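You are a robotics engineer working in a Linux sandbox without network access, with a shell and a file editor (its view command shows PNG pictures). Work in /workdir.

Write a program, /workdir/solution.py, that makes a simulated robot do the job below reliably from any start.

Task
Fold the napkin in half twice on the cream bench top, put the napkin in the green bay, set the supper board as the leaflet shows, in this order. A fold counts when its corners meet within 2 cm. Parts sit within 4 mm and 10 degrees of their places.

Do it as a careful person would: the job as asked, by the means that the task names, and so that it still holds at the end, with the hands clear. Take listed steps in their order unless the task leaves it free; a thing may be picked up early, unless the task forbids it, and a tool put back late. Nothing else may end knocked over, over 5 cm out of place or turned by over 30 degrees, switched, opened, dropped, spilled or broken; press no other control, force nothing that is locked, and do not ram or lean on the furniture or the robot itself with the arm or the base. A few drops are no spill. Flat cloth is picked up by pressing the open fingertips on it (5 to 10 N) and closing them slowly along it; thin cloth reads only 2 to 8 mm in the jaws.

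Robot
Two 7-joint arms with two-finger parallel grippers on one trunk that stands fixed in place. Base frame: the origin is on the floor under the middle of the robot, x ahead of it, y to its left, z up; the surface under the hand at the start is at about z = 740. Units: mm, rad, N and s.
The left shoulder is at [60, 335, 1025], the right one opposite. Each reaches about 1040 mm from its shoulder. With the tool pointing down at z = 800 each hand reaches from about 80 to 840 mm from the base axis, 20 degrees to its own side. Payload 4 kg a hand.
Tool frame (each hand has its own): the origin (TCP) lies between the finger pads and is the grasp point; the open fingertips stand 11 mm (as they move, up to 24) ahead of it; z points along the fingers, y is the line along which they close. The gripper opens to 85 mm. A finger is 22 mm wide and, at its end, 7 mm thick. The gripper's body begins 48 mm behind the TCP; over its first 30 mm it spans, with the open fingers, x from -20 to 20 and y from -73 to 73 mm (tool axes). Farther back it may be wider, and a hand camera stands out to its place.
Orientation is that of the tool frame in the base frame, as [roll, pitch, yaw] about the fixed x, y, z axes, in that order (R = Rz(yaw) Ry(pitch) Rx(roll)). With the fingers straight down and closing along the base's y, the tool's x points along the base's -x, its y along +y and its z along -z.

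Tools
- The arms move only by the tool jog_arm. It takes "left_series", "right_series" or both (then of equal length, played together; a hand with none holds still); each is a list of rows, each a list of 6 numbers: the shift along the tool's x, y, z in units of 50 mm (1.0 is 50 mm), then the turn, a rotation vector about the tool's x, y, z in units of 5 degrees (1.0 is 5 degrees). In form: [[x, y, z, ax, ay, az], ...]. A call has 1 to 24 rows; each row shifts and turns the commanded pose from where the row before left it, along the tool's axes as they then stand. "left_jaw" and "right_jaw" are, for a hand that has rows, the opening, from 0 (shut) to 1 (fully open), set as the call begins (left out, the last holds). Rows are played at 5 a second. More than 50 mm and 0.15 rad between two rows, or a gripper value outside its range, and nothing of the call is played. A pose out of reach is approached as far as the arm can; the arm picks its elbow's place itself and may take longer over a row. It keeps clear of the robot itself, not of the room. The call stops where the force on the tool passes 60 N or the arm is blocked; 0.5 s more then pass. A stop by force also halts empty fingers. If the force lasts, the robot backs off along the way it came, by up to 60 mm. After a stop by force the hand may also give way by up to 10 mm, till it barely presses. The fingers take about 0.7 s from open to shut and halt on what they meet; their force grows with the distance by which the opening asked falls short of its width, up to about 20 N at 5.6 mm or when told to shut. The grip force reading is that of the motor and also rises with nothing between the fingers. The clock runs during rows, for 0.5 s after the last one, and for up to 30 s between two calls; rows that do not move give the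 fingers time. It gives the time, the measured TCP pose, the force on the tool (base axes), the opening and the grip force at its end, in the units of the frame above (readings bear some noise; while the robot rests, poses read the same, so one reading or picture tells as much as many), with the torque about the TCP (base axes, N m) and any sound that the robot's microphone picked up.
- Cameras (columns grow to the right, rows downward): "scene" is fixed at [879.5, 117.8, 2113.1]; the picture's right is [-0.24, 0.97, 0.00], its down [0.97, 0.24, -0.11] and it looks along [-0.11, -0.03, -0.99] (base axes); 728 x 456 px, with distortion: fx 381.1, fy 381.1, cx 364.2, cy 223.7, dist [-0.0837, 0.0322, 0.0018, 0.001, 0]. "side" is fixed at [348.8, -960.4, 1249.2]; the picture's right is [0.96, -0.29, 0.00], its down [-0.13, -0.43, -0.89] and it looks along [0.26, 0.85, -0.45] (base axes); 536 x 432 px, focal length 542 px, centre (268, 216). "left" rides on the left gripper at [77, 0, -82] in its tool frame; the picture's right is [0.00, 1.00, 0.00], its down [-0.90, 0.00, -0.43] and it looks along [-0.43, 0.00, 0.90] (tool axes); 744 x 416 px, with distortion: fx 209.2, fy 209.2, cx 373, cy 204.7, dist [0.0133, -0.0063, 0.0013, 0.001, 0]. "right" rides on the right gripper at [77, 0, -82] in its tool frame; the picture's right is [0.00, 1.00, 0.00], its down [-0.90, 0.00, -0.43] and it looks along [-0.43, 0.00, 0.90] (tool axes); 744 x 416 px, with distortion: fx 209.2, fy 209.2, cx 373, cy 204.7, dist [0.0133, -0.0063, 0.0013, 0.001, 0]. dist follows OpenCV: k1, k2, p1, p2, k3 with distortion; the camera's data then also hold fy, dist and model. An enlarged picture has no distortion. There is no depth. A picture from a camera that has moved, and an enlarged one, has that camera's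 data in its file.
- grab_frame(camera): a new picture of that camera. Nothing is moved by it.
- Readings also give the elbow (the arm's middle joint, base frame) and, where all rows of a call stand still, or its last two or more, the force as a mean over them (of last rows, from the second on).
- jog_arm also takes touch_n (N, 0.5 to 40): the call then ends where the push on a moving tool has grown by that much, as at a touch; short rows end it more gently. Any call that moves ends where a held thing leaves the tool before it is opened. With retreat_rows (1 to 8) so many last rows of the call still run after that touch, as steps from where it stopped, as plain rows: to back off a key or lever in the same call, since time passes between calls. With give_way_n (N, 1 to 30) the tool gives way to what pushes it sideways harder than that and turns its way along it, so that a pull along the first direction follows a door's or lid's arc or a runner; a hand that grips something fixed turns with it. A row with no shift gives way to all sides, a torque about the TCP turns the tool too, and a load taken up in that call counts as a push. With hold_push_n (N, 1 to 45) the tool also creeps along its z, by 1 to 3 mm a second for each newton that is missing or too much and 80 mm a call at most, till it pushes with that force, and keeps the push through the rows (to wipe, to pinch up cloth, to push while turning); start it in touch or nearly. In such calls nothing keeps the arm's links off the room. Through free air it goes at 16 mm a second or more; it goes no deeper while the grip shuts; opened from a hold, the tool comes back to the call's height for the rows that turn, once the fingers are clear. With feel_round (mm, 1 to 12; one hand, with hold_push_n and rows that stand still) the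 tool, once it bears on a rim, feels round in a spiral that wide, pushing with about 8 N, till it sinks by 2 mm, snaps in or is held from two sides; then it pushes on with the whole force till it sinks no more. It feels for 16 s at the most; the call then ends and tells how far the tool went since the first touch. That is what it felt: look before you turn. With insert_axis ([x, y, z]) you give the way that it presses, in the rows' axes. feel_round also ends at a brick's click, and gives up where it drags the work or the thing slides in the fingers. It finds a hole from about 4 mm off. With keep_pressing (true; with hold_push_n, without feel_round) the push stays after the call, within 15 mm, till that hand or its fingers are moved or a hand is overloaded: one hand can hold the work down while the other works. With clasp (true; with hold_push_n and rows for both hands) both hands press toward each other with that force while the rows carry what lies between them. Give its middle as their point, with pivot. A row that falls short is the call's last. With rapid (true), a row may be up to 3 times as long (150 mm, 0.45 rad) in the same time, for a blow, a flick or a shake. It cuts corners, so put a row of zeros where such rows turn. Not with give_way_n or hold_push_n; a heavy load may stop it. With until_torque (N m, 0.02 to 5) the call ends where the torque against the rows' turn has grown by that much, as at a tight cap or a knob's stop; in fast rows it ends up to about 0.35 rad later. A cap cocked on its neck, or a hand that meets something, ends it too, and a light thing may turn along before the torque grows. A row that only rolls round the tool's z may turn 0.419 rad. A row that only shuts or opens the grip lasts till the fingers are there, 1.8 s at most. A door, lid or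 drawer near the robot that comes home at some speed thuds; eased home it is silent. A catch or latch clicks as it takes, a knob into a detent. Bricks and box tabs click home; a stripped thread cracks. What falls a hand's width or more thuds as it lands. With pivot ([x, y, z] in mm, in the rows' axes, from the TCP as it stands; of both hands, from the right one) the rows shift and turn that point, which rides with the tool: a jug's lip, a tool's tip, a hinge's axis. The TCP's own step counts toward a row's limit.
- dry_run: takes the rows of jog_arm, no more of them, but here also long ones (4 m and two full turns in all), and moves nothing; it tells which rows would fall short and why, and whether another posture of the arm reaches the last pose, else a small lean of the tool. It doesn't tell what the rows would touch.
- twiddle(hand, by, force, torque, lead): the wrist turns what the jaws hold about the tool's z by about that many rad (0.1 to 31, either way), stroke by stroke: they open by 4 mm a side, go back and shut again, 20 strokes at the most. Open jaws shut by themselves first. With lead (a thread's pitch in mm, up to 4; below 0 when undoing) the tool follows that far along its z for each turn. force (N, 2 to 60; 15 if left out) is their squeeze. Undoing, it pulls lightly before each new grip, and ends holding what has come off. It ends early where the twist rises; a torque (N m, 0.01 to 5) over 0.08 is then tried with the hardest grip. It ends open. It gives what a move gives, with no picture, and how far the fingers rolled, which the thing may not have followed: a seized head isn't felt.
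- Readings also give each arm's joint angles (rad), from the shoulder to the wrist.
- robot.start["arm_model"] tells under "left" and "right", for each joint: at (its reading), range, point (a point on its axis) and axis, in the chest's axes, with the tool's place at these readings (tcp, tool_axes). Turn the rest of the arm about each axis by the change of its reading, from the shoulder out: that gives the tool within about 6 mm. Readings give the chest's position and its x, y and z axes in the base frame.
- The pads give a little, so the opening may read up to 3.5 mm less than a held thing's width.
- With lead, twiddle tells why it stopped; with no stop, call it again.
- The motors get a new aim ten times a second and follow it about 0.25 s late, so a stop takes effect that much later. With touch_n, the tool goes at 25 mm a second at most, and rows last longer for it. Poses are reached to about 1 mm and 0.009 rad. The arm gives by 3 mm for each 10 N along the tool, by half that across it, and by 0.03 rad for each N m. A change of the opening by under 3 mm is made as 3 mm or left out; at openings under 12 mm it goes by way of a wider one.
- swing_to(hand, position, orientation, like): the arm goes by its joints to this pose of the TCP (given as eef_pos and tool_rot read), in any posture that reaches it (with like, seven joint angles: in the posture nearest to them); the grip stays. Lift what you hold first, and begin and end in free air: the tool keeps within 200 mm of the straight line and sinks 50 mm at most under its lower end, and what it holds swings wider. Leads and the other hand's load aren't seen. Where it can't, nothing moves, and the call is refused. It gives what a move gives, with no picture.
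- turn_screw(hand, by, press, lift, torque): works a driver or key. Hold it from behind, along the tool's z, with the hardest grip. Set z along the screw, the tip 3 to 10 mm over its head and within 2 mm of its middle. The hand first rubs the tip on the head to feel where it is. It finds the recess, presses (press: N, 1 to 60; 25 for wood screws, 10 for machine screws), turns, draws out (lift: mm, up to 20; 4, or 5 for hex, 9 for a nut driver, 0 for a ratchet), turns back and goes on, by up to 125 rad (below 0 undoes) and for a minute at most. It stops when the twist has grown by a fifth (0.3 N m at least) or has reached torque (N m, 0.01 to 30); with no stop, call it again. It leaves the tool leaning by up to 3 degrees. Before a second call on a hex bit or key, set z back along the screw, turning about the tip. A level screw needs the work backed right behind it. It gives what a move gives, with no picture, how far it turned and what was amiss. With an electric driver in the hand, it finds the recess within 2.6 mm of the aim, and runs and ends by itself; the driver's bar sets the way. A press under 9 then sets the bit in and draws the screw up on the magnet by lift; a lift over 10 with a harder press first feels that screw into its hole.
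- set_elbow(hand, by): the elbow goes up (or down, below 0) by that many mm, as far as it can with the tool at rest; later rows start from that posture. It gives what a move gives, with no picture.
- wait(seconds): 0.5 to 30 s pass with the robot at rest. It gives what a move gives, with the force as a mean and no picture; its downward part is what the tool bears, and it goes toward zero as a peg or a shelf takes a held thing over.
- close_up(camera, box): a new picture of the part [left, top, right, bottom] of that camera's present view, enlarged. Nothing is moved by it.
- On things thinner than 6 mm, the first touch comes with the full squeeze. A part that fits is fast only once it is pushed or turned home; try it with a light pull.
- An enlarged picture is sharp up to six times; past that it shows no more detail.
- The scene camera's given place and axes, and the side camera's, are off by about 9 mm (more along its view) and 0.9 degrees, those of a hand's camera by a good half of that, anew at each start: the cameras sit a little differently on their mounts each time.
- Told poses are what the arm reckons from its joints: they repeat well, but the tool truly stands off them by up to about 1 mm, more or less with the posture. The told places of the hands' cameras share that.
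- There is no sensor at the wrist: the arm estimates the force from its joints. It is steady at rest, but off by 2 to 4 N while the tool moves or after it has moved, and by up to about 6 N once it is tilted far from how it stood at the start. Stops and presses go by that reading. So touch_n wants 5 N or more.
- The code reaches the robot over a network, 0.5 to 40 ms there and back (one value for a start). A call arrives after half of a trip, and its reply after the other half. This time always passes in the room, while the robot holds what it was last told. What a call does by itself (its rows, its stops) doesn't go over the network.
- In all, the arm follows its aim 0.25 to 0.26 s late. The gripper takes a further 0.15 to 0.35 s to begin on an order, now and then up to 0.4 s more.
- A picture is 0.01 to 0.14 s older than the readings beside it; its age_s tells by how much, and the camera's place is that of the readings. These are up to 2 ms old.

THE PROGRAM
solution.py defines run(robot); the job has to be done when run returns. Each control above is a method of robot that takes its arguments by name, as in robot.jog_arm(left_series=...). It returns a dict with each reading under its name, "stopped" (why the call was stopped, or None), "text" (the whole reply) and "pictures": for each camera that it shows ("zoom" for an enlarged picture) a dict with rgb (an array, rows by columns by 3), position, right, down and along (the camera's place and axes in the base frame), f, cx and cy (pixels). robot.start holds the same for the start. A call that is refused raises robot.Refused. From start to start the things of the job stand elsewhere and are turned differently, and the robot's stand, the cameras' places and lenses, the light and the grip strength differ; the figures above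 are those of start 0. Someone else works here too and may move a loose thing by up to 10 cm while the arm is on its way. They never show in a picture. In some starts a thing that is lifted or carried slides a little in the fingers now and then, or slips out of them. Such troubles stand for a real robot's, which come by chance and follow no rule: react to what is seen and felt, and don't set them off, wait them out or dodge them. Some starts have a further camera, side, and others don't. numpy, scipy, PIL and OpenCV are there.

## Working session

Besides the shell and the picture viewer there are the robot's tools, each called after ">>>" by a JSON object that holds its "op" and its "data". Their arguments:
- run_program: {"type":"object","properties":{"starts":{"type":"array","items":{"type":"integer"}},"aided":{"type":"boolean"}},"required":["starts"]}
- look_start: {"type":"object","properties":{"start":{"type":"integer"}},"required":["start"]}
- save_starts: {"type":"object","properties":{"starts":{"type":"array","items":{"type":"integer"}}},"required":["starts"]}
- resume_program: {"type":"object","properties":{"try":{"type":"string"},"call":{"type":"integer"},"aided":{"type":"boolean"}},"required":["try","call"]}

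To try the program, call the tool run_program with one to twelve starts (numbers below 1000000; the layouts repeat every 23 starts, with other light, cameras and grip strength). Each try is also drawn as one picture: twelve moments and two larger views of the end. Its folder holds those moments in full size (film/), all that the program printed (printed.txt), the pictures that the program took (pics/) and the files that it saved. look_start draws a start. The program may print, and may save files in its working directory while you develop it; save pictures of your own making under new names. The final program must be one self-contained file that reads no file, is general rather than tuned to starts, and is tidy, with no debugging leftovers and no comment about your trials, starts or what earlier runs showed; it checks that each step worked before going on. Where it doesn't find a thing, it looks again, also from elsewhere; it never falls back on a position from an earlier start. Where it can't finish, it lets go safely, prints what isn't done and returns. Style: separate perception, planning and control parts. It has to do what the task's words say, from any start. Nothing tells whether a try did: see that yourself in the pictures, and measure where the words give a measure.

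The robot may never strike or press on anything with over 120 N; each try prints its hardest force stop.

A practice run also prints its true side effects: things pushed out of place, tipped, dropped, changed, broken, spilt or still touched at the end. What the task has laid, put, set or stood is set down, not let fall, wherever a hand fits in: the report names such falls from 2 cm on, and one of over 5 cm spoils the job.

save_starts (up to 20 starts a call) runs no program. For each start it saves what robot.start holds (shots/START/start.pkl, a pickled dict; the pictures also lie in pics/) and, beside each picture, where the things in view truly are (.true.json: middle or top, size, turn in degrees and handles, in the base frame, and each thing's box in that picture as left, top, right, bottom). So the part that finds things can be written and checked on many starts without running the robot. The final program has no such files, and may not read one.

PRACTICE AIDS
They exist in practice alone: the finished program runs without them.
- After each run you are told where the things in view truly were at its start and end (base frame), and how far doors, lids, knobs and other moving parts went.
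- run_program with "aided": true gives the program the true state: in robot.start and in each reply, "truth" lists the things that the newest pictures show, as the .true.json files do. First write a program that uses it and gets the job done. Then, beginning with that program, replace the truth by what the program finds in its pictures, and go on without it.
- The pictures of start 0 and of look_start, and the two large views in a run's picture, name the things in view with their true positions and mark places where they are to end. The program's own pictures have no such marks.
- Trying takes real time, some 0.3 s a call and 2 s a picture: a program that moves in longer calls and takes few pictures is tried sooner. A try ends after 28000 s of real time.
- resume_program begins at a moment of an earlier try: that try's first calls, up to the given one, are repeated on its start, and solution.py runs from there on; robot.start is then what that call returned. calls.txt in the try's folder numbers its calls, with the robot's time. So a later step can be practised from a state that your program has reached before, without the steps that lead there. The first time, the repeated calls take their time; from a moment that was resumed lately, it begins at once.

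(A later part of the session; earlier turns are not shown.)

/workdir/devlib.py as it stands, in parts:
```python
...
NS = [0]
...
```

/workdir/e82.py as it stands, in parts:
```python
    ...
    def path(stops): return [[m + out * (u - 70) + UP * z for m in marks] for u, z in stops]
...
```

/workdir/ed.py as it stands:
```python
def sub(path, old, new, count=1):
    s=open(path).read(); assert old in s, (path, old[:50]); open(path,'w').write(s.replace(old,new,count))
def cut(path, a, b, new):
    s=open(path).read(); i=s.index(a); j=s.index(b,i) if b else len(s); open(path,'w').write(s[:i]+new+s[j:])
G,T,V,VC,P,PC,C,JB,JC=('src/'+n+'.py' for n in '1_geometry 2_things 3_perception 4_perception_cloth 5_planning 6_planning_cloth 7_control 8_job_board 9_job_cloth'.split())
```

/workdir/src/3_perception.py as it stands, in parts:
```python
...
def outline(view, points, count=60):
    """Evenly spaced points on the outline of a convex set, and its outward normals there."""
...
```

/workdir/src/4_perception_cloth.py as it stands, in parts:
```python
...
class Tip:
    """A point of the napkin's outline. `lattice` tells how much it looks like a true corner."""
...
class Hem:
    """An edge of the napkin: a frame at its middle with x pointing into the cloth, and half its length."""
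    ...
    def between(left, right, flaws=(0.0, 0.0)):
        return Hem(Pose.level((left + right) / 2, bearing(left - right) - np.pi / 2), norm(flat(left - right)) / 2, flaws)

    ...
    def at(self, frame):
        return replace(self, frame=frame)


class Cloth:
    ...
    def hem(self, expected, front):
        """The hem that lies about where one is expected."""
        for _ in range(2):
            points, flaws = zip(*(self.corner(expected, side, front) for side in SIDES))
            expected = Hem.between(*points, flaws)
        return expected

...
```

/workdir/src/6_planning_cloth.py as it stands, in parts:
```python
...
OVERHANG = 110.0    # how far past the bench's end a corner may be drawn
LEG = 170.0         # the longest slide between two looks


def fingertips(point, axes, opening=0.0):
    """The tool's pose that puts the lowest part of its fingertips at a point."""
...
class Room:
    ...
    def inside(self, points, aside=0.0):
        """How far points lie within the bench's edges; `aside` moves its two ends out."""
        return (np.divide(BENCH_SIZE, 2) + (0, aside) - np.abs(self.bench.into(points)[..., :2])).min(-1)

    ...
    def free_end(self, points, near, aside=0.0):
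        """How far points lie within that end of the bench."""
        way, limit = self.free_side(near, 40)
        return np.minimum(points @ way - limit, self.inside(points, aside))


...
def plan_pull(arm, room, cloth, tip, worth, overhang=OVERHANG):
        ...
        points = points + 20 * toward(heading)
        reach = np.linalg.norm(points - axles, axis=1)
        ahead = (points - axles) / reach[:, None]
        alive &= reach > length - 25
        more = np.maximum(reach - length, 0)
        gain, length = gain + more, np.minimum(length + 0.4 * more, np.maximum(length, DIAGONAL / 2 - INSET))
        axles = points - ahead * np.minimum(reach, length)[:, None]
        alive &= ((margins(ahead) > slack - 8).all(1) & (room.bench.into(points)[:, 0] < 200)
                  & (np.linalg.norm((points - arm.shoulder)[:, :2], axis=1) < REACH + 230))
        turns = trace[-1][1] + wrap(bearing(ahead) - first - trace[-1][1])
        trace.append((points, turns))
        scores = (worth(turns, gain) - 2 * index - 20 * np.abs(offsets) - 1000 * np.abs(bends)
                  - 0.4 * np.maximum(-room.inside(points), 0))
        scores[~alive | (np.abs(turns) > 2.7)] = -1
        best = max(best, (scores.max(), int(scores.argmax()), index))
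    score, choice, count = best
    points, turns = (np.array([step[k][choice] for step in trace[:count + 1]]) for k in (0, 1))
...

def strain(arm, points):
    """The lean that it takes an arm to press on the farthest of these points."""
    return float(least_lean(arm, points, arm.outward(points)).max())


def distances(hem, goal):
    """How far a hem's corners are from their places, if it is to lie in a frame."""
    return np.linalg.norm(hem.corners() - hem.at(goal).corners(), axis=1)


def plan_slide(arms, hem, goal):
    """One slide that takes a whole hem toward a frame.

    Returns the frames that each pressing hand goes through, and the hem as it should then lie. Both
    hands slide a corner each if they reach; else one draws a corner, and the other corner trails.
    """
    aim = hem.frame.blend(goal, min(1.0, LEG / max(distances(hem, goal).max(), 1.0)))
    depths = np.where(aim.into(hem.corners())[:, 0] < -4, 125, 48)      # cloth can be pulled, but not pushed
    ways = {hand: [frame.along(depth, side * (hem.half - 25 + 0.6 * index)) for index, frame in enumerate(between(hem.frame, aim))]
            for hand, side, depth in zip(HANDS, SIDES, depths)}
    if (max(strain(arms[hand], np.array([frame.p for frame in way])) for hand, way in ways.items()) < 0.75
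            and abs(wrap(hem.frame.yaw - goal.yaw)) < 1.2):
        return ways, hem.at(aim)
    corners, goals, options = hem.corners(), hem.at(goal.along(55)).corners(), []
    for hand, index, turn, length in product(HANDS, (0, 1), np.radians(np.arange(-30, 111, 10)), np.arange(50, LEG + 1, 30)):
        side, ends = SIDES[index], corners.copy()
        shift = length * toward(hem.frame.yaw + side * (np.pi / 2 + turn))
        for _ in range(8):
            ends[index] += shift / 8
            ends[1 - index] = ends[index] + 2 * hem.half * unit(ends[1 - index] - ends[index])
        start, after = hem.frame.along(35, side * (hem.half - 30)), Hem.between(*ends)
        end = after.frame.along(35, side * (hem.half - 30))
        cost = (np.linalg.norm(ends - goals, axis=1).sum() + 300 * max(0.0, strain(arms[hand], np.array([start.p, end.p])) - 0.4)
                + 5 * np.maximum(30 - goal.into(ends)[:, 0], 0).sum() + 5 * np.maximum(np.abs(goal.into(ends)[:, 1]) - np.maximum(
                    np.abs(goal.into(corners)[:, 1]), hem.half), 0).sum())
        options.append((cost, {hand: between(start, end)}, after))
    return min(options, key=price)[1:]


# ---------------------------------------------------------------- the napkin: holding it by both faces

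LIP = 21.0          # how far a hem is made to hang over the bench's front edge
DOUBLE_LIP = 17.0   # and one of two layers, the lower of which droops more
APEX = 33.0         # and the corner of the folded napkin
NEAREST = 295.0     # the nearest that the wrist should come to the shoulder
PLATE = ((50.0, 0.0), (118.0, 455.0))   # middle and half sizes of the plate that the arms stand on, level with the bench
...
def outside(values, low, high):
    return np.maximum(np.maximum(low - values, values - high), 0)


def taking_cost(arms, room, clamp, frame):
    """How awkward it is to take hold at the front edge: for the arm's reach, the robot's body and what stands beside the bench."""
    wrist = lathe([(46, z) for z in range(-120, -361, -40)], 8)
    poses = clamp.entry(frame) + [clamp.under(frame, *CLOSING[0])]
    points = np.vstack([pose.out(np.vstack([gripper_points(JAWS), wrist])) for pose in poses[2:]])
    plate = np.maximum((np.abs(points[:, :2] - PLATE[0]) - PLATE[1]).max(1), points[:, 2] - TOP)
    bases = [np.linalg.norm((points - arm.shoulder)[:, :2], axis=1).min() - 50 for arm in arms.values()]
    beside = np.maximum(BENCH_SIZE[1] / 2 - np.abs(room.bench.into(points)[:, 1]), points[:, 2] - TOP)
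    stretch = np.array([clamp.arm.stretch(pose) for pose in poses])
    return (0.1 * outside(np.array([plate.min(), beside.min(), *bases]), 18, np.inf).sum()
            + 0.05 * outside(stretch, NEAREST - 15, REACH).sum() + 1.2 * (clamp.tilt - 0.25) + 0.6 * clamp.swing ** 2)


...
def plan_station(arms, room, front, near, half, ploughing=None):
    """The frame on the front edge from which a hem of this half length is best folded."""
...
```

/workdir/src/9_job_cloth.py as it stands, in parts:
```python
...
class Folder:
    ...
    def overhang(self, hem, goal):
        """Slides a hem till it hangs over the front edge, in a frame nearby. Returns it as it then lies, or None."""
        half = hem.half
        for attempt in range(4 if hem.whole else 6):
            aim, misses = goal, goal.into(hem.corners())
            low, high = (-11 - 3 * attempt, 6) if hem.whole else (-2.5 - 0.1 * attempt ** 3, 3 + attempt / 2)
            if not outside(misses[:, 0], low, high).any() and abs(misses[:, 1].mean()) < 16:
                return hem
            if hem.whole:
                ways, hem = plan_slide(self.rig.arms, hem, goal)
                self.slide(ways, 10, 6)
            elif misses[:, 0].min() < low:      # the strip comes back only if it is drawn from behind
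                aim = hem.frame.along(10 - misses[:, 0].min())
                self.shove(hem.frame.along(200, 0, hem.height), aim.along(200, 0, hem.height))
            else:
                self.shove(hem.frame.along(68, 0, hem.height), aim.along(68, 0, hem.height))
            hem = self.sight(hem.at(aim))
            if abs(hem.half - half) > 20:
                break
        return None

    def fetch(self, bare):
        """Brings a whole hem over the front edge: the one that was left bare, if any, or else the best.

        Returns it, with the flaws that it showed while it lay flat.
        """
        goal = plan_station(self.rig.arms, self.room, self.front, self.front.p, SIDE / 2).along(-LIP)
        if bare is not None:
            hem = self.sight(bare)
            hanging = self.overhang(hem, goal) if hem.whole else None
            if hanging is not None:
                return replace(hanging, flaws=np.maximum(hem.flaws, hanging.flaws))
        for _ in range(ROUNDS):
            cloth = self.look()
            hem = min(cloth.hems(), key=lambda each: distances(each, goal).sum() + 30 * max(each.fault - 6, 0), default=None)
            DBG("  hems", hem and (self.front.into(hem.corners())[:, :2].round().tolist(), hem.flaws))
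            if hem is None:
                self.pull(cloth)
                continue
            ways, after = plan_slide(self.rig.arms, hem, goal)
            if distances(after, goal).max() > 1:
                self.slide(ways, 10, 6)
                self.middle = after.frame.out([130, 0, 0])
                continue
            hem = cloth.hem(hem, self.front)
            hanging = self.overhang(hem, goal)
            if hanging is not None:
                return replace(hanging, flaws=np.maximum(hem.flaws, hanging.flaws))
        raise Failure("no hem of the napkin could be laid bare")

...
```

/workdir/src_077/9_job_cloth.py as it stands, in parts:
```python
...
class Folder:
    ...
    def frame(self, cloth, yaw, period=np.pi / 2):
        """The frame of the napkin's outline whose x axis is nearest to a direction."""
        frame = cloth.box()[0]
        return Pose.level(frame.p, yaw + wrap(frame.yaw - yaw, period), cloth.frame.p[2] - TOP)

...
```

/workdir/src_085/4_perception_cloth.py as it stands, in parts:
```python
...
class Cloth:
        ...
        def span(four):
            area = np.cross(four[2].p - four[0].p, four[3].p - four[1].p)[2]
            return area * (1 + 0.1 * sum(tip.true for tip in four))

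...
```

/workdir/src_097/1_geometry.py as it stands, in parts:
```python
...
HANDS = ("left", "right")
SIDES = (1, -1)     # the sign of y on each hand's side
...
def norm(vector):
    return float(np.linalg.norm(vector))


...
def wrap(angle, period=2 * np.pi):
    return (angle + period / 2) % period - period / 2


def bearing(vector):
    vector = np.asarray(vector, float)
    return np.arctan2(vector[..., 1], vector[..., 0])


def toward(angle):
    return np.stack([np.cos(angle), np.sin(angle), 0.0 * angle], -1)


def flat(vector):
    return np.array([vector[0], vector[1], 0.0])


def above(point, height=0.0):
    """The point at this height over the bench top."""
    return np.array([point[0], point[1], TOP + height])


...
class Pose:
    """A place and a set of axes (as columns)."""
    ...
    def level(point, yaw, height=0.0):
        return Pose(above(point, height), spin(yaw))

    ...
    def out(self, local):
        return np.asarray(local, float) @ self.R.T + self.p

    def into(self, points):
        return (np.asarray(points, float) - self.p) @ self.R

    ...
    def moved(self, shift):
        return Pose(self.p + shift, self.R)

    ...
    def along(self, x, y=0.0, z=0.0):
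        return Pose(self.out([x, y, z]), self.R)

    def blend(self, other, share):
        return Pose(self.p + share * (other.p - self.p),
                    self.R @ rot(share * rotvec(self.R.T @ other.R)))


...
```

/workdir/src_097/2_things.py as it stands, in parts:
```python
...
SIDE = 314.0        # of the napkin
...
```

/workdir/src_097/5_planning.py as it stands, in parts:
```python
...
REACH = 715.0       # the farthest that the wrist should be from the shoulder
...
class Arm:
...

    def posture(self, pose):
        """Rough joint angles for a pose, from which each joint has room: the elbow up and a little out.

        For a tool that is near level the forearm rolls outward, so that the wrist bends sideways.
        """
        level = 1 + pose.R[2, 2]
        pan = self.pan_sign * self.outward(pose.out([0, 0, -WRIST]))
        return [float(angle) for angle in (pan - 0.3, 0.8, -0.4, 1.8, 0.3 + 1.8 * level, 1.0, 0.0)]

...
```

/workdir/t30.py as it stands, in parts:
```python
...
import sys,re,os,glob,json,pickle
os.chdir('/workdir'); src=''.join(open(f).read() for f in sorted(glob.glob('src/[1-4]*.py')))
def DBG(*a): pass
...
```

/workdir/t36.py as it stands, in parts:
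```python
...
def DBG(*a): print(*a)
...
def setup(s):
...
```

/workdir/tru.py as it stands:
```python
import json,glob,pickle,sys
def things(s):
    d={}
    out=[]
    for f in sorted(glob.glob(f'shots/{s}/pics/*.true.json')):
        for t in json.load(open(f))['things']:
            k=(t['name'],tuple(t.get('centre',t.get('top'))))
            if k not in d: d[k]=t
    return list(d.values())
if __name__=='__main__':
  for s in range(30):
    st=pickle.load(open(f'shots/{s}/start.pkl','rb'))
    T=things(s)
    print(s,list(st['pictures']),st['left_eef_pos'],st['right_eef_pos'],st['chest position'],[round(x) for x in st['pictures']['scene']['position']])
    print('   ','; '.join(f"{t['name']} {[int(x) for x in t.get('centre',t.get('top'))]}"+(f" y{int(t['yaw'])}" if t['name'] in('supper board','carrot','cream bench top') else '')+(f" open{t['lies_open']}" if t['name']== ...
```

```bash
cd /workdir; cp -r src src_111
cat > /tmp/e.py <<'EOF'
import sys; sys.path.insert(0,'/workdir')
from ed import *
cut(PC,"def strain(arm, points):","# ---------------------------------------------------------------- the napkin: holding it by both faces",'''def distances(hem, goal):
    """How far a hem's corners are from their places, if it is to lie in a frame."""
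    return np.linalg.norm(hem.corners() - hem.at(goal).corners(), axis=1)


def plan_slide(hem, goal):
    """One slide by both hands that takes a whole hem toward a frame.

    Returns the frames that each hand goes through, and the hem as it should then lie.
    """
    aim = hem.frame.blend(goal, min(1.0, LEG / max(distances(hem, goal).max(), 1.0)))
    depths = np.where(aim.into(hem.corners())[:, 0] < -4, 125, 48)      # cloth can be pulled, but not pushed
    return {hand: [frame.along(depth, side * (hem.half - 25 + 0.6 * index)) for index, frame in enumerate(between(hem.frame, aim))]
            for hand, side, depth in zip(HANDS, SIDES, depths)}, hem.at(aim)


def can_slide(arms, hem, goal):
    """Whether both hands reach a hem, and it is turned nearly enough as it is to lie."""
    return (abs(wrap(hem.frame.yaw - goal.yaw)) < 1.2
            and all(arms[hand].span(frame.p) < SPAN for hand, way in plan_slide(hem, goal)[0].items() for frame in way))


def placed(points, middles, yaws):
    """Points that are given in a level frame, for arrays of that frame's place and yaw."""
    return middles + points[..., :1] * toward(yaws) + points[..., 1:2] * toward(yaws + np.pi / 2)


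def plan_draw(arms, room, cloth, hem, goal):
    """The first of the few draws by one hand that best bring a hem to where both hands can slide it to a frame.

    A draw presses on a tip of the napkin, which follows like a trailer. Returns the frames that the
    hand goes through, and the hem as it should then lie.
    """
    corners, middle = hem.frame.into(hem.corners()), hem.frame.into(above(cloth.middle))
    others = [tip for tip in cloth.tips() if np.linalg.norm(tip.p - hem.corners(), axis=1).min() > 100]
    tips = np.vstack([corners, *(hem.frame.into(above(tip.p)) for tip in others[:3])])
    outward = np.r_[np.multiply(SIDES, 0.75 * np.pi), bearing(tips[2:] - middle)]
    body = hem.frame.into(cloth.outline[::len(cloth.outline) // 24])
    which, slants, lengths = (each.reshape(-1, 1) for each in np.meshgrid(
        np.arange(len(tips)), np.radians(np.arange(-70, 71, 17.5)), (60, 115, LEG)))
    spots = (tips - 46 * toward(outward))[which]
    turns = slants - 2 * np.arctan(np.tan(slants / 2) * np.exp(-lengths / TRAIL))

    def trespass(middles, yaws):
        points = placed(np.vstack([corners, body]), middles[..., None, :], yaws[..., None])
        return np.maximum(np.maximum(45 - goal.into(points)[..., 0], -room.free_end(points, cloth.middle, 30)), 0).max(-1)

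    middles, yaws, spent, firsts, options = hem.frame.p[None], np.array([hem.frame.yaw]), np.zeros(1), None, []
    for _ in range(4):
        starts = placed(spots, middles, yaws)
        ends = starts + lengths[..., None] * toward(yaws + outward[which] + slants)
        efforts = np.array([np.maximum(*(outside(arms[hand].span(points), NEAREST + 10, SPAN - 95) for points in (starts, ends)))
                            for hand in HANDS])
        yaws = yaws + turns
        middles = ends - placed(spots, 0, yaws)
        spent = spent + 200 + 120 * (which > 1) + efforts.min(0) + 0.02 * efforts.min(0) ** 2 + 5 * trespass(middles, yaws)
        if firsts is None:
            draws = list(zip(efforts.argmin(0).ravel(), starts[:, 0], ends[:, 0], turns.ravel(), middles[:, 0]))
        firsts = np.broadcast_to(np.arange(len(spent))[:, None] if firsts is None else firsts, spent.shape)
        lacks = 200 * np.maximum(np.abs(wrap(yaws - goal.yaw)) - 1.0, 0) + sum(
            np.maximum(arms[hand].span(placed(corner + (90, 0, 0), middles, yaws)) - SPAN + 30, 0) for hand, corner in zip(HANDS, corners))
        totals = spent + 3 * lacks + 600 * (lacks > 0) + 0.6 * sum(
            np.linalg.norm(placed(corner, middles, yaws) - goal.out(corner), axis=-1) for corner in corners)
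        best = np.unravel_index(np.argsort(totals, axis=None)[:150], totals.shape)
        middles, yaws, spent, firsts = middles[best], yaws[best], spent[best], firsts[best]
        options.append((totals.min(), firsts[0]))
    hand, start, end, turn, after = draws[min(options)[1]]
    DBG("  draws", [(round(c), int(which[k, 0])) for c, k in options])
    yaw = hem.frame.yaw
    return {HANDS[hand]: between(Pose.level(start, yaw), Pose.level(end, yaw + turn))}, hem.at(Pose.level(after, yaw + turn))


''')
sub(PC,"LEG = 170.0         # the longest slide between two looks\n","LEG = 170.0         # the longest slide between two looks\nSPAN = 935.0        # the farthest from its shoulder that a hand can press on the bench\nTRAIL = 290.0       # how far behind a drawn corner the napkin turns\n")
sub(P,"    def posture(self, pose):",'''    def span(self, points):
        return np.linalg.norm((points - self.shoulder)[..., :2], axis=-1)

    def posture(self, pose):''')
sub(PC,"(np.linalg.norm((points - arm.shoulder)[:, :2], axis=1) < REACH + 230))","(arm.span(points) < SPAN + 10))")
sub(PC,"bases = [np.linalg.norm((points - arm.shoulder)[:, :2], axis=1).min() - 50 for arm in arms.values()]","bases = [arm.span(points).min() - 50 for arm in arms.values()]")
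sub(JC,"ways, hem = plan_slide(self.rig.arms, hem, goal)","ways, hem = plan_slide(hem, goal)")
sub(JC,"ways, after = plan_slide(self.rig.arms, hem, goal)","ways, after = plan_slide(hem, goal) if can_slide(arms, hem, goal) else plan_draw(arms, self.room, cloth, hem, goal)")
sub(JC,"        goal = plan_station(self.rig.arms, self.room, self.front, self.front.p, SIDE / 2).along(-LIP)\n","        arms = self.rig.arms\n        goal = plan_station(arms, self.room, self.front, self.front.p, SIDE / 2).along(-LIP)\n")
EOF
python3 /tmp/e.py; grep -n "strain" src/*.py; sed -n 1,40p t36.py; sed -n 1,60p t30.py
```

```text
import glob,pickle,time,sys
src=''.join(open(f).read() for f in sorted(glob.glob('src/[1-6]*.py')))
def DBG(*a): print(*a)
exec(compile(src,'src','exec'))
from tru import things
np.set_printoptions(precision=2,suppress=True,legacy='1.25')
def setup(s):
    st=pickle.load(open(f'shots/{s}/start.pkl','rb')); th=things(s)
    arms={h:Arm(st['arm_model'][h],np.array(st['chest position'])) for h in HANDS}
    b=[t for t in th if t['name']=='cream bench top'][0]; bench=Pose.level(b['top'],np.radians(b['yaw']+90))
    bd=([t for t in th if t['name']=='supper board']+[0])[0]; bay=[t for t in th if 'bay' in t['name']][0]
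    c=lambda t: np.array(t.get('centre',t.get('top')),float)
    bd=bd or {'centre':c(bay)+100*bench.R[:,1]*(1 if s%23 in (10,15) else -1)}
    board=Pose.level(c(bd),bearing(c(bd)-c(bay)))
    parts=[Part(k,Pose.level(c(t),np.radians(t.get('yaw',0)))) for t in th for k in KINDS if k.name==t['name']]
    return arms,Room(Surroundings(bench,board,parts)),bench.along(-350),bench
if __name__=='__main__':
  for s in map(int,sys.argv[1:]):
    arms,room,front,bench=setup(s); t=time.time(); print('==',s,[front.into(a.shoulder)[:2].round() for a in arms.values()])
    for half in (157,75):
        f=plan_station(arms,room,front,front.out([150,330,0]),half); cost,cl=plan_clamps(arms,room,f,half)
        print('   ',round(cost,2),[(round(c.swing,1),c.tilt,round(taking_cost(arms,room,c,f),2),np.round(c.tilts(f,HANGING+DRAPING+LAYING)[0],1).tolist()) for c in cl])
    plan_deliveries(arms,room,front,front.out([100,300,0])); print('   t',round(time.time()-t,1))
# offline: looks of a run (o-lines) -> (line, View, true corners)
import sys,re,os,glob,json,pickle
os.chdir('/workdir'); src=''.join(open(f).read() for f in sorted(glob.glob('src/[1-4]*.py')))
def DBG(*a): pass
exec(compile(src,'src','exec'))
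from tru import things
def pic(path):
    j=json.load(open(path.replace('.png','.json'))); j['rgb']=cv2.imread(path)[:,:,::-1].copy(); return j
def looks(d):
    L=open(f'runs/{d}/log.txt').read().split('\n'); s=int(d.split('start')[1])
    b=[t for t in things(s%23) if t['name']=='cream bench top'][0] if s>29 else [t for t in things(s) if t['name']=='cream bench top'][0]
    bench=Pose.level(b['top'],np.radians(b['yaw']+90))
    cal=eval([l for l in L if l.startswith('CAL')][0].split('] = ')[1])
    calls=open(f'runs/{d}/calls.txt').read().split('\n')
    zs=[int(c.split()[0].rstrip(':.')) for c in calls if 'close_up' in c]; cams=['right' if s%23 in (5,19) else 'left']*len(zs)
    F=sorted(glob.glob(f'runs/{d}/pics/*_zoom.png')); assert len(F)==len(zs),(len(F),len(zs))
    out=[];stage=0
    for l in L:
        w=l.split()
        if w and w[0] in('SPREAD','FOLD1','FOLD2','DONE'): stage={'SPREAD':1,'FOLD1':2,'FOLD2':3,'DONE':4}[w[0]]
        if re.match(r'[og]\d\d ',l):
            n=int([x for x in w if re.match(r'n\d+$',x)][0][1:]); i=min(range(len(zs)),key=lambda i:abs(zs[i]-n))
            C=bench.out(np.array([[float(x) for x in t.split(',')] for t in l.split('|')[1].split()[:4]])) if '|' in l and l.split('|')[1].strip() else None
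            out.append(dict(name=w[0],line=l,stage=stage,C=C,view=(lambda i=i:View(pic(F[i]),np.array(cal[cams[i]][0]),cal[cams[i]][1])),bench=bench,cam=cams[i]))
    return out
def ortho(v,fr,half,step):
    pts=grid(fr,half,half,step)[::-1,::-1]
    return np.nan_to_num(np.dstack([v.sample(v.rgb[...,k],pts) for k in (2,1,0)])).astype(np.uint8).copy()
def tile(ims,cols,path='v/m.png'):
    ims=list(ims)
    while len(ims)%cols: ims.append(ims[0]*0)
    cv2.imwrite(path,np.vstack([np.hstack(ims[i:i+cols]) for i in range(0,len(ims),cols)]))
def mx(c): return int(max(np.linalg.norm(a-b) for a in c for b in c))
```

```bash
cd /workdir; cat > t48.py <<'EOF'
import sys
sys.argv=sys.argv[:1]
exec(open('t36.py').read().split("if __name__")[0].replace("def DBG(*a): print(*a)","def DBG(*a): pass"))
old={'DBG':lambda *a:None}; exec(''.join(open(f).read() for f in sorted(glob.glob('src_111/[1-6]*.py'))),old)
from types import SimpleNamespace as NS
rng=np.random.default_rng(1)
def fake(hem,cut):
    P=np.array([(0,152,0),(0,-152,0),(304,-152,0),(304,152,0)],float)
    if cut==1: P=np.array([(0,152,0),(0,-152,0),(130,-152,0),(304,20,0),(304,152,0)],float)
    if cut==2: P=np.array([(0,152,0),(0,-152,0),(304,-152,0),(304,-20,0),(130,152,0)],float)
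    W=hem.frame.out(P); out=np.vstack([np.linspace(a,b,100,endpoint=False) for a,b in zip(W,np.roll(W,-1,0))])
    return NS(outline=out,middle=out.mean(0),tips=lambda:[Tip(p,0,1.5,1) for p in W])
def play(arms,room,goal,hem,cut,new,trace=None):
    s=''; worst=0; far=0
    for n in range(20):
        cloth=fake(hem,cut); worst=max(worst,-(goal.into(cloth.outline)[:,0].min()-21)) if n else 0
        far=max(far,-room.inside(cloth.outline)[goal.into(cloth.outline)[:,0]>30].min())
        if new: ways,after=plan_slide(hem,goal) if can_slide(arms,hem,goal) else plan_draw(arms,room,cloth,hem,goal)
        else: ways,after=old['plan_slide'](arms,hem,goal)
        s+=str(len(ways)) if len(ways)==2 else list(ways)[0][0]
        if trace is not None: trace.append((cloth.outline,hem.corners(),ways))
        if distances(after,goal).max()<=1: return s,worst,far
        if len(ways)==1:
            (h,w),=ways.items(); a,b=w[0].p,w[-1].p; loc=hem.frame.into(a); th=wrap(bearing(b-a)-bearing(a-cloth.middle)); d=norm(a-cloth.middle)
            turn=th-2*np.arctan(np.tan(th/2)*np.exp(-norm(b-a)/(d+20000/d)/rng.uniform(.8,1.25)))+rng.normal(0,.03)
            f=Pose.level(b,hem.frame.yaw+turn).along(-loc[0],-loc[1]); hem=Hem(f.moved(flat(rng.normal(0,4,3))),hem.half)
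        else: hem=Hem(Pose(after.frame.p,after.frame.R),hem.half)
    return s+'X',worst,far
if __name__=='__main__':
  for s in (13,0,7,1,20,5,19,10):
    arms,room,front,bench=setup(s); nap=np.array([t for t in things(s) if t['name']=='napkin'][0]['centre'],float)
    front=front.along(0,front.into(nap)[1]); goal=plan_station(arms,room,front,front.p,SIDE/2).along(-LIP)
    sg=np.sign(bench.into(nap)[1]); R=[]; t=time.time()
    for k in range(24):
        c=bench.out([rng.uniform(-140,60),sg*rng.uniform(330,500),0]); yaw=bench.yaw+rng.uniform(-2.4,2.4)
        hem=Hem(Pose.level(c,yaw).along(-152),152); cut=rng.integers(3)
        R.append((play(arms,room,goal,hem,cut,1),play(arms,room,goal,hem,cut,0),round(np.degrees(wrap(yaw-bench.yaw)))))
    print(s,'goal',bench.into(goal.p)[1].round(),'t',round(time.time()-t),'new',np.mean([len(r[0][0]) for r in R]).round(1),max(len(r[0][0]) for r in R),'X',sum('X' in r[0][0] for r in R),'front',round(max(r[0][1] for r in R)),'far',round(max(r[0][2] for r in R)),
          '| old',np.mean([len(r[1][0]) for r in R]).round(1),'X',sum('X' in r[1][0] for r in R),round(max(r[1][1] for r in R)),round(max(r[1][2] for r in R)))
    print('   ',[(r[2],r[0][0]) for r in sorted(R,key=lambda r:-len(r[0][0]))[:6]])
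EOF
python3 t48.py
```

```text
13 goal 346.0 t 12 new 3.1 5 X 0 front 16 far 100 | old 4.2 X 1 29 106
    [(115, 'lll22'), (121, 'lll22'), (-98, 'll22'), (93, 'll22'), (106, 'll22'), (93, 'll22')]
0 goal 302.0 t 34 new 3.6 6 X 0 front 43 far 111 | old 9.4 X 8 51 111
    [(118, 'llll22'), (-136, 'lll22'), (-118, 'lll22'), (85, 'lll22'), (119, 'lll22'), (109, 'llll2')]
7 goal 330.0 t 14 new 3.1 5 X 0 front 18 far 97 | old 5.3 X 3 22 127
    [(-116, 'lll22'), (130, 'll222'), (122, 'lll22'), (-87, 'l222'), (-99, 'll22'), (98, 'll22')]
1 goal 234.0 t 41 new 4.3 7 X 0 front 54 far 75 | old 10.0 X 7 75 75
    [(134, 'llllll2'), (-134, 'llllll2'), (122, 'llllll2'), (133, 'lllll2'), (132, 'lllll2'), (-94, 'llll2')]
20 goal 214.0 t 42 new 4.2 6 X 0 front 40 far 114 | old 9.9 X 6 97 128
    [(-124, 'lllll2'), (110, 'lllll2'), (112, 'lllll2'), (131, 'lllll2'), (-136, 'llll22'), (-116, 'llll2')]
5 goal 285.0 t 24 new 3.6 6 X 0 front 62 far 88 | old 6.3 X 4 64 88
    [(-107, 'rrrrl2'), (-132, 'rrrrl2'), (121, 'rrr22'), (113, 'rrr22'), (121, 'rrr22'), (132, 'rrr22')]
19 goal 337.0 t 18 new 3.5 6 X 0 front 70 far 108 | old 6.1 X 2 95 150
    [(127, 'rrrr22'), (-132, 'rrrrl2'), (115, 'rrr22'), (123, 'rrl22'), (91, 'r222'), (99, 'rl22')]
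10 goal 331.0 t 23 new 3.3 6 X 0 front 20 far 93 | old 6.9 X 4 57 113
    [(124, 'llll22'), (116, 'lll22'), (104, 'lll22'), (-124, 'll222'), (135, 'lll22'), (105, 'lll22')]
```

```bash
cd /workdir; cat > t49.py <<'EOF'
exec(open('t48.py').read().split("if __name__=='__main__':\n  for")[0])
ims=[]
for s in (0,1,5,19):
    arms,room,front,bench=setup(s); nap=np.array([t for t in things(s) if t['name']=='napkin'][0]['centre'],float)
    front=front.along(0,front.into(nap)[1]); goal=plan_station(arms,room,front,front.p,SIDE/2).along(-LIP)
    sg=np.sign(bench.into(nap)[1]); R=[]
    for k in range(16):
        c=bench.out([rng.uniform(-110,60),sg*rng.uniform(330,500),0]); yaw=bench.yaw+rng.uniform(-2.4,2.4)
        hem=Hem(Pose.level(c,yaw).along(-152),152); tr=[]; R.append((play(arms,room,goal,hem,rng.integers(3),1,tr),tr))
    for r,tr in sorted(R,key=lambda r:-r[0][1])[:2]:
        im=np.full((420,420,3),255,np.uint8); f=lambda p:(int((800-bench.into(p)[1])/2),int((380-bench.into(p)[0])/2))
        cv2.rectangle(im,f(bench.out([345,595,0])),f(bench.out([-345,-595,0])),(0,0,0),1)
        for i,(o,c,w) in enumerate(tr):
            col=[(0,0,255),(0,140,255),(0,190,190),(0,170,0),(200,150,0),(255,0,0),(255,0,200),(90,90,90)][i%8]
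            cv2.polylines(im,[np.array([f(p) for p in o])],True,col,1); cv2.line(im,f(c[0]),f(c[1]),col,2)
            for h,q in w.items(): cv2.arrowedLine(im,f(q[0].p),f(q[-1].p),col,1)
        cv2.putText(im,'%d %s %.0f'%(s,r[0],r[1]),(5,14),0,.5,(0,0,0)); ims.append(im)
cv2.imwrite('v/m.png',np.vstack([np.hstack(ims[:4]),np.hstack(ims[4:])]))
EOF
python3 t49.py
```

```text
(no output)
```

View /workdir/v/m.png

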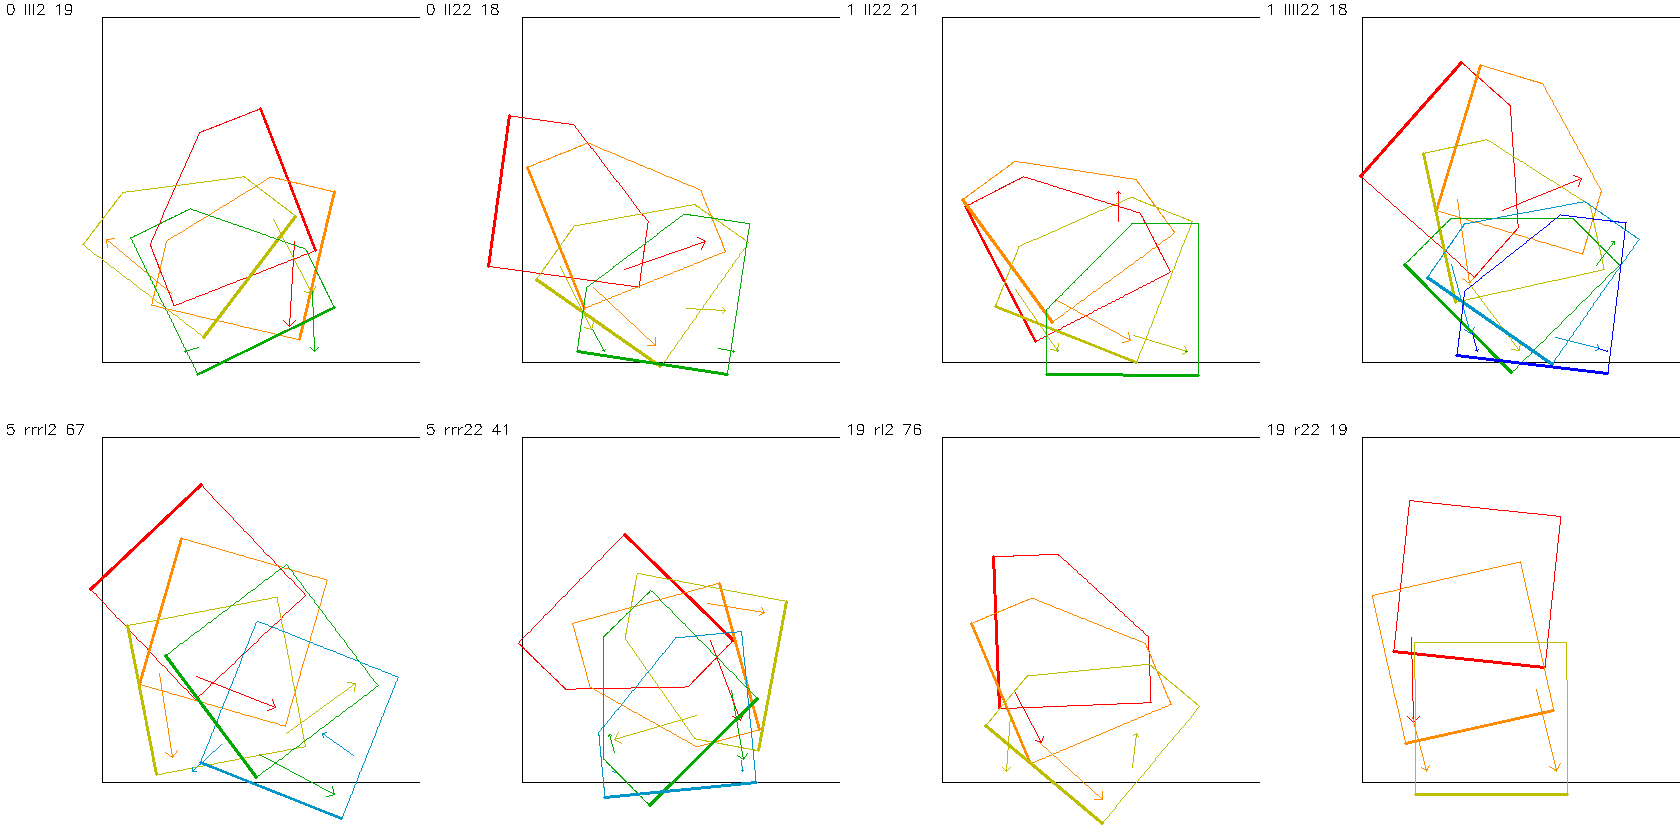

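```bash
cd /workdir; cat > /tmp/e.py <<'EOF'
import sys; sys.path.insert(0,'/workdir')
from ed import *
sub(PC,"-room.free_end(points, cloth.middle, 30)), 0).max(-1)","-room.free_end(points, cloth.middle, 70)), 0).max(-1)")
sub(PC,"spent = spent + 200 + 120 * (which > 1) + efforts.min(0) + 0.02 * efforts.min(0) ** 2 + 5 * trespass(middles, yaws)",
"spent = spent + 200 + 120 * (which > 1) + 0.03 * efforts.min(0) ** 2 + 0.5 * trespass(middles, yaws) ** 2")
EOF
python3 /tmp/e.py; sed -i 's/rng.uniform(-140,60)/rng.uniform(-115,60)/; s/,play(arms,room,goal,hem,cut,0),/,("",0,0),/' t48.py; python3 t48.py | cut -c1-150
```

```text
13 goal 346.0 t 5 new 3.2 6 X 0 front 19 far 104 | old 0.0 X 0 0 0
    [(-136, 'lll222'), (129, 'lll22'), (96, 'll222'), (-98, 'll22'), (-101, 'll22'), (-97, 'll22')]
0 goal 302.0 t 12 new 3.9 6 X 0 front 20 far 105 | old 0.0 X 0 0 0
    [(127, 'llll22'), (-119, 'llll22'), (114, 'lllll2'), (108, 'lllll2'), (-114, 'lll222'), (-112, 'lll22')]
7 goal 330.0 t 7 new 3.4 5 X 0 front 16 far 105 | old 0.0 X 0 0 0
    [(106, 'll222'), (-114, 'lll22'), (-118, 'lll22'), (116, 'lll22'), (112, 'll22'), (96, 'll22')]
1 goal 234.0 t 19 new 5.0 8 X 0 front 17 far 104 | old 0.0 X 0 0 0
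    [(125, 'lllllll2'), (99, 'llllll2'), (-132, 'lllll22'), (106, 'llllll2'), (125, 'llllll2'), (-110, 'llll22')]
20 goal 214.0 t 21 new 5.3 8 X 0 front 18 far 96 | old 0.0 X 0 0 0
    [(-135, 'lllllll2'), (-115, 'lllllll2'), (-128, 'llllll2'), (-109, 'llllll2'), (123, 'lllll2'), (-46, 'lllll2')]
5 goal 285.0 t 9 new 3.2 7 X 0 front 12 far 104 | old 0.0 X 0 0 0
    [(-119, 'rrrrrl2'), (-119, 'rrrrll2'), (-104, 'rrrr2'), (129, 'rrr22'), (95, 'rr22'), (-63, 'rrr2')]
19 goal 337.0 t 9 new 3.5 6 X 0 front 18 far 77 | old 0.0 X 0 0 0
    [(-125, 'rrrrl2'), (-94, 'rrr22'), (-95, 'rrrl2'), (-101, 'rrrl2'), (104, 'rr22'), (81, 'r222')]
10 goal 331.0 t 7 new 3.1 5 X 0 front 20 far 84 | old 0.0 X 0 0 0
    [(114, 'll222'), (-94, 'll222'), (-113, 'lll22'), (117, 'lll22'), (83, 'l222'), (79, 'll22')]
```

```bash
cd /workdir; cat > t50.py <<'EOF'
exec(open('t48.py').read().split("if __name__=='__main__':\n  for")[0])
import re
for d in sorted(glob.glob('runs/111_*')+glob.glob('runs/093_*')+glob.glob('runs/092_*')):
    L=open(d+'/log.txt').read().split('\n'); s=int(d.split('start')[1])%23
    h=[l for l in L if l.startswith('  hems (')]
    if not h: continue
    arms,room,front,bench=setup(s); nap=np.array([t for t in things(s) if t['name']=='napkin'][0]['centre'],float)
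    front=front.along(0,front.into(nap)[1]); goal=plan_station(arms,room,front,front.p,SIDE/2).along(-LIP)
    c=np.array(eval(h[0][7:])[0]); hem=Hem.between(*front.out(np.c_[c,[0,0]]))
    print(d[9:],s,round(np.degrees(wrap(hem.frame.yaw-goal.yaw))),play(arms,room,goal,hem,1,1)[0],play(arms,room,goal,hem,1,0)[0],end=' | ')
EOF
python3 t50.py
```

```text
start46 0 -17 l2 l2 | start47 1 -20 lll2 ll2 | start51 5 119 rrrr22 rrlrlrlrlrlrlrlrlrlrX | start55 9 -27 l2 l2 | start56 10 -31 22 22 | start57 11 -26 l2 l2 | start58 12 -52 l22 l22 | start60 14 29 22 22 | start61 15 -17 l2 l2 | start62 16 -40 l22 l22 | start65 19 -46 rr2 rr2 | start66 20 -7 lll2 ll2 | start47 1 -35 ll2 ll2 | start56 10 11 22 22 | start71 2 -32 l2 l2 | start72 3 -31 22 22 | start73 4 -45 222 l22 | start75 6 -33 l2 l2 | start76 7 -12 22 22 | start77 8 -24 l22 l2 | start82 13 -113 ll222 lll22 | start84 15 -25 l2 l2 | start86 17 -30 l2 l22 | start89 20 -30 ll2 ll2 | start208 1 -8 ll2 ll2 | start210 3 -26 22 22 | start211 4 -60 22 22 | start212 5 -144 rrrrrr2 rrrrrrrrrrrrrlllllllX | start217 10 -19 l2 l2 | start220 13 -121 lll22 lll22 | start226 19 -51 rr2 rr2 | start231 1 -33 ll2 ll2 | start235 5 -41 rr2 rr2 | start249 19 -50 22 l22 | start250 20 -56 l22 ll2 | 
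```

```bash
cd /workdir; python3 st2.py 111 093 092 | cut -c1-165; grep -n "o0[0-9]\|hem\|lower\|FOLD\|TAKEN" runs/111_start249/log.txt | head -30 | cut -c1-210
```

```text
111_208 n1 sh0.79 s half155 topErr[[-3,-2],[3,-3]] lowErr[[-5,3],[-6,-3]] gap[[6,-2],[1,0]]=8 meas[2,1] F2=8 B=7
111_210 n2 sh0.51 s half148 topErr[[5,4],[-3,0]] lowErr[[-2,-1],[0,-6]] gap[[8,6],[-2,7]]=10 meas[10,1] F2=12 B=11
111_211 n1 sh0.78 w half154 topErr[[-6,2],[-3,-5]] lowErr[[-4,1],[-6,-2]] gap[[5,1],[1,1]]=6 meas[2,1] F2=8 B=8
111_212 n1 sh0.83 s half155 topErr[[1,1],[-2,1]] lowErr[[-7,0],[-6,-1]] gap[[7,5],[2,4]]=8 meas[3,1] F2=13 B=17
111_217 n1 sh0.91 w half154 topErr[[-4,-1],[-6,-5]] lowErr[[-5,1],[-6,-3]] gap[[4,-2],[1,-1]]=6 meas[1,2] F2=5 B=10
111_226 n1 sh0.90 s half154 topErr[[-1,1],[0,-4]] lowErr[[-5,2],[-6,-3]] gap[[5,2],[3,-2]]=7 meas[2,0] F2=6 B=9
111_231 n1 sh0.78 s half154 topErr[[0,0],[2,-3]] lowErr[[-2,3],[-7,-1]] gap[[5,-2],[7,-3]]=9 meas[2,5] F2=14 B=15
111_235 n1 sh0.82 s half155 topErr[[-1,1],[2,3]] lowErr[[-4,0],[-5,-2]] gap[[6,2],[5,2]]=6 meas[2,4] F2=9 B=10
111_249 n1 sh0.59 s half148 topErr[[10,11],[3,-5]] lowErr[[-5,1],[-6,-2]] gap[[18,10],[-1,1]]=20 meas[13,2] F2=174 F2=64
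111_250 n1 sh0.77 s half152 topErr[[1,6],[7,-3]] lowErr[[-4,3],[-3,-2]] gap[[4,1],[1,-3]]=5 meas[2,5] F2=6 B=7
093_47 n1 sh0.80 s half155 topErr[[-2,-1],[4,-3]] lowErr[[-4,0],[-7,-3]] gap[[7,-2],[7,-3]]=7 meas[2,5] F2=12 B=12
093_56 n1 sh0.86 s half155 topErr[[1,0],[0,-3]] lowErr[[-3,2],[-5,0]] gap[[1,-1],[1,-3]]=5 meas[3,1] F2=7 B=5
093_71 n1 sh0.83 s half154 topErr[[-1,2],[0,-2]] lowErr[[-6,1],[-6,-2]] gap[[6,2],[1,1]]=6 meas[2,1] F2=5 B=6
093_72 n2 sh0.54 s half149 topErr[[-1,6],[-2,-2]] lowErr[[-3,-1],[-1,-6]] gap[[6,3],[-1,4]]=6 meas[2,0] F2=8 B=5
093_73 n1 sh0.81 s half155 topErr[[0,1],[4,-4]] lowErr[[-5,0],[-6,-2]] gap[[8,0],[6,1]]=10 meas[4,4] F2=19 B=10
093_75 n1 sh0.80 s half155 topErr[[0,3],[0,-3]] lowErr[[-6,0],[-4,-3]] gap[[8,3],[-2,2]]=9 meas[2,2] F2=7 B=9
093_76 n1 sh0.82 s half153 topErr[[-1,1],[0,-1]] lowErr[[-3,1],[-5,1]] gap[[3,1],[-1,0]]=3 meas[3,2] F2=9 B=6
093_77 n1 sh0.84 s half155 topErr[[1,-1],[1,-3]] lowErr[[-5,3],[-6,-2]] gap[[8,-1],[2,4]]=9 meas[2,1] F2=19 B=14
093_82 n1 sh0.82 s half155 topErr[[1,-2],[-1,-2]] lowErr[[-5,4],[-4,-3]] gap[[6,1],[4,-1]]=6 meas[3,3] F2=9 B=11
093_84 n1 sh0.77 s half154 topErr[[2,2],[-4,2]] lowErr[[-5,2],[-5,-2]] gap[[8,2],[1,2]]=8 meas[2,1] F2=7 B=10
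093_86 n1 sh0.77 s half153 topErr[[-1,1],[6,-9]] lowErr[[-2,2],[-4,-6]] gap[[2,0],[0,-1]]=4 meas[2,1] F2=10 B=5
093_89 n1 sh0.80 s half155 topErr[[-1,0],[1,2]] lowErr[[-4,2],[-3,-3]] gap[[3,-1],[2,2]]=4 meas[2,2] F2=9 B=8
092_46 n1 sh0.82 s half155 topErr[[0,-1],[0,-3]] lowErr[[-6,1],[-4,-4]] gap[[7,1],[1,0]]=7 meas[2,1] F2=9 B=11
092_47 n1 sh0.81 s half154 topErr[[-3,2],[0,-1]] lowErr[[-7,0],[-6,-4]] gap[[10,3],[-1,0]]=12 meas[4,1] F2=15
092_51 n1 sh0.86 s half153 topErr[[0,1],[2,-6]] lowErr[[-4,2],[-4,-2]] gap[[6,2],[1,-3]]=7 meas[3,1] F2=6 B=16
092_55 n1 sh0.81 s half154 topErr[[-1,2],[2,-4]] lowErr[[-4,0],[-4,-6]] gap[[6,1],[1,1]]=6 meas[1,1] F2=15 B=15
092_56 n1 sh0.85 s half153 topErr[[0,1],[-2,-2]] lowErr[[-4,1],[-6,2]] gap[[3,0],[0,-3]]=6 meas[2,1] F2=15 B=13
092_57 n1 sh0.83 s half154 topErr[[-3,1],[-1,-5]] lowErr[[-5,1],[-6,-7]] gap[[2,1],[0,2]]=3 meas[3,1] F2=8 B=4
092_58 n1 sh0.83 s half155 topErr[[-1,1],[-2,-2]] lowErr[[-5,1],[-5,-4]] gap[[6,0],[0,2]]=6 meas[1,1] F2=5 B=6
092_60 n1 sh0.85 s half153 topErr[[1,3],[1,-2]] lowErr[[-6,2],[-4,-3]] gap[[6,0],[4,-1]]=6 meas[2,1] F2=7 B=8
092_61 n1 sh0.81 s half155 topErr[[0,-1],[-1,-3]] lowErr[[-5,2],[-4,-3]] gap[[7,0],[2,-1]]=7 meas[3,1] F2=7 B=8
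092_62 n1 sh0.84 s half155 topErr[[1,1],[0,-4]] lowErr[[-4,0],[-7,-3]] gap[[5,1],[3,-2]]=7 meas[2,1] F2=5 B=7
092_65 n1 sh0.88 s half154 topErr[[1,1],[0,-3]] lowErr[[-6,0],[-4,-5]] gap[[7,3],[2,1]]=7 meas[1,0] F2=7 B=15
092_66 n1 sh0.86 s half153 topErr[[-2,1],[5,-2]] lowErr[[-5,-1],[-3,-7]] gap[[7,1],[3,2]]=7 meas[1,1] F2=15 B=10
6:o00 t80 n51 0.31  box 172 194 | -146,282,1 -128,207,4 -199,152,1 -259,388,3 10:77
7:  hems None
12:o01 t105 n66 0.34 CUT box 175 223 | -140,284,1 -130,207,3 -358,296,1 -125,489,1 10:78
13:o02 t107 n69 0.47  box 225 248 | -140,284,1 -130,207,3 -358,296,1 -125,489,1 10:78
14:  hems ([[220.0, 231.0], [-8.0, 38.0]], (0.0, 0.0))
20:o03 t136 n84 0.50  box 225 267 | -140,284,1 -130,207,3 -373,250,0 -178,492,1 10:78
21:  hems ([[169.0, 233.0], [-21.0, -9.0]], (0.0, 0.0))
25:o04 t172 n100 0.59  box 242 277 | -144,322,1 -107,250,6 -365,188,-22 -346,498,1 
26:  hems ([[2.0, 236.0], [-8.0, -68.0]], (0.0, 30.0))
31:o05 t201 n116 0.59  box 244 279 | -150,331,0 -105,262,13 -368,183,-14 -360,495,-7 
32:  hem [[-23.0, 225.0], [-27.0, -71.0]] [0. 1.] [[200,74,0],[245,6,13],[-17,-76,-14],[-13,236,-7]]
36:TAKEN 127
40:   lower [[21.0, 235.0], [25.0, -69.0]] [1. 3.] s02  z 1 1 83 79  [[16,236,1],[19,-71,1],[103,-75,83],[110,237,79]]
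46:o06 t278 n149 0.48  box 151 307 | -333,495,1 -332,187,1 -333,189,1 -316,504,4 21:2 30:20
47:FOLD1 149 [13.  2.  3.] [[14,236,1],[19,-71,1],[18,-70,1],[32,246,4]]
52:o07 t296 n160 0.47  box 152 304 | -368,259,-9 -65,209,1 -68,210,2 -376,276,-1 21:4 30:20
53:  hem [[7.0, 153.0], [-22.0, 5.0]] [10. 13.] [[-18,0,-9],[286,-46,1],[282,-45,2],[-26,16,-1]]
56:o08 t307 n170 0.48  box 151 307 | -360,256,-2 -53,206,1 -56,208,2 -365,273,4 21:4 30:18
57:  hem [[16.0, 153.0], [-11.0, 4.0]] [10. 14.] [[-10,-3,-2],[298,-49,1],[295,-47,2],[-15,14,4]]
60:o09 t320 n180 0.48  box 151 306 | -364,234,-6 -60,226,1 -63,226,2 -373,250,-2 21:4 30:19
61:  hem [[-13.0, 132.0], [-19.0, -17.0]] [10. 13.] [[-14,-25,-6],[291,-30,1],[287,-29,2],[-23,-9,-2]]
65:  hem [[-14.0, 133.0], [-19.0, -17.0]] [10. 13.] [[-14,-25,-7],[290,-29,1],[287,-28,2],[-24,-8,-3]]
70:TAKEN 204
74:   lower [[18.0, 122.0], [27.0, -22.0]] [4. 2.] s05  z 70 1 1 84 21:5 30:18 [[77,-20,70],[27,-32,1],[32,-33,1],[78,-8,84]]
82:  hem [[15.0, 121.0], [26.0, -29.0]] [3. 2.] [[175,-21,10],[24,-34,1],[29,-35,1],[176,-2,15]]
86:  hem [[-18.0, 130.0], [-19.0, -19.0]] [1. 0.] [[137,-23,9],[-17,-25,-3],[-12,-26,-3],[142,-4,13]]
90:  hem [[-18.0, 130.0], [-18.0, -19.0]] [1. 1.] [[147,-22,7],[-17,-25,-3],[-12,-26,-3],[146,-2,13]]
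95:TAKEN 262
99:   lower [[6.0, 129.0], [13.0, -22.0]] [ 8. 17.] s08  z 1 81 76 3 21:6 30:26 [[10,-33,1],[83,-26,81],[87,-28,76],[-3,-10,3]]
103:   lower [[13.0, 134.0], [18.0, -18.0]] [ 9. 17.] s10  z 1 80 75 4 21:6 30:26 [[12,-30,1],[84,-26,80],[87,-27,75],[0,-8,4]]
```

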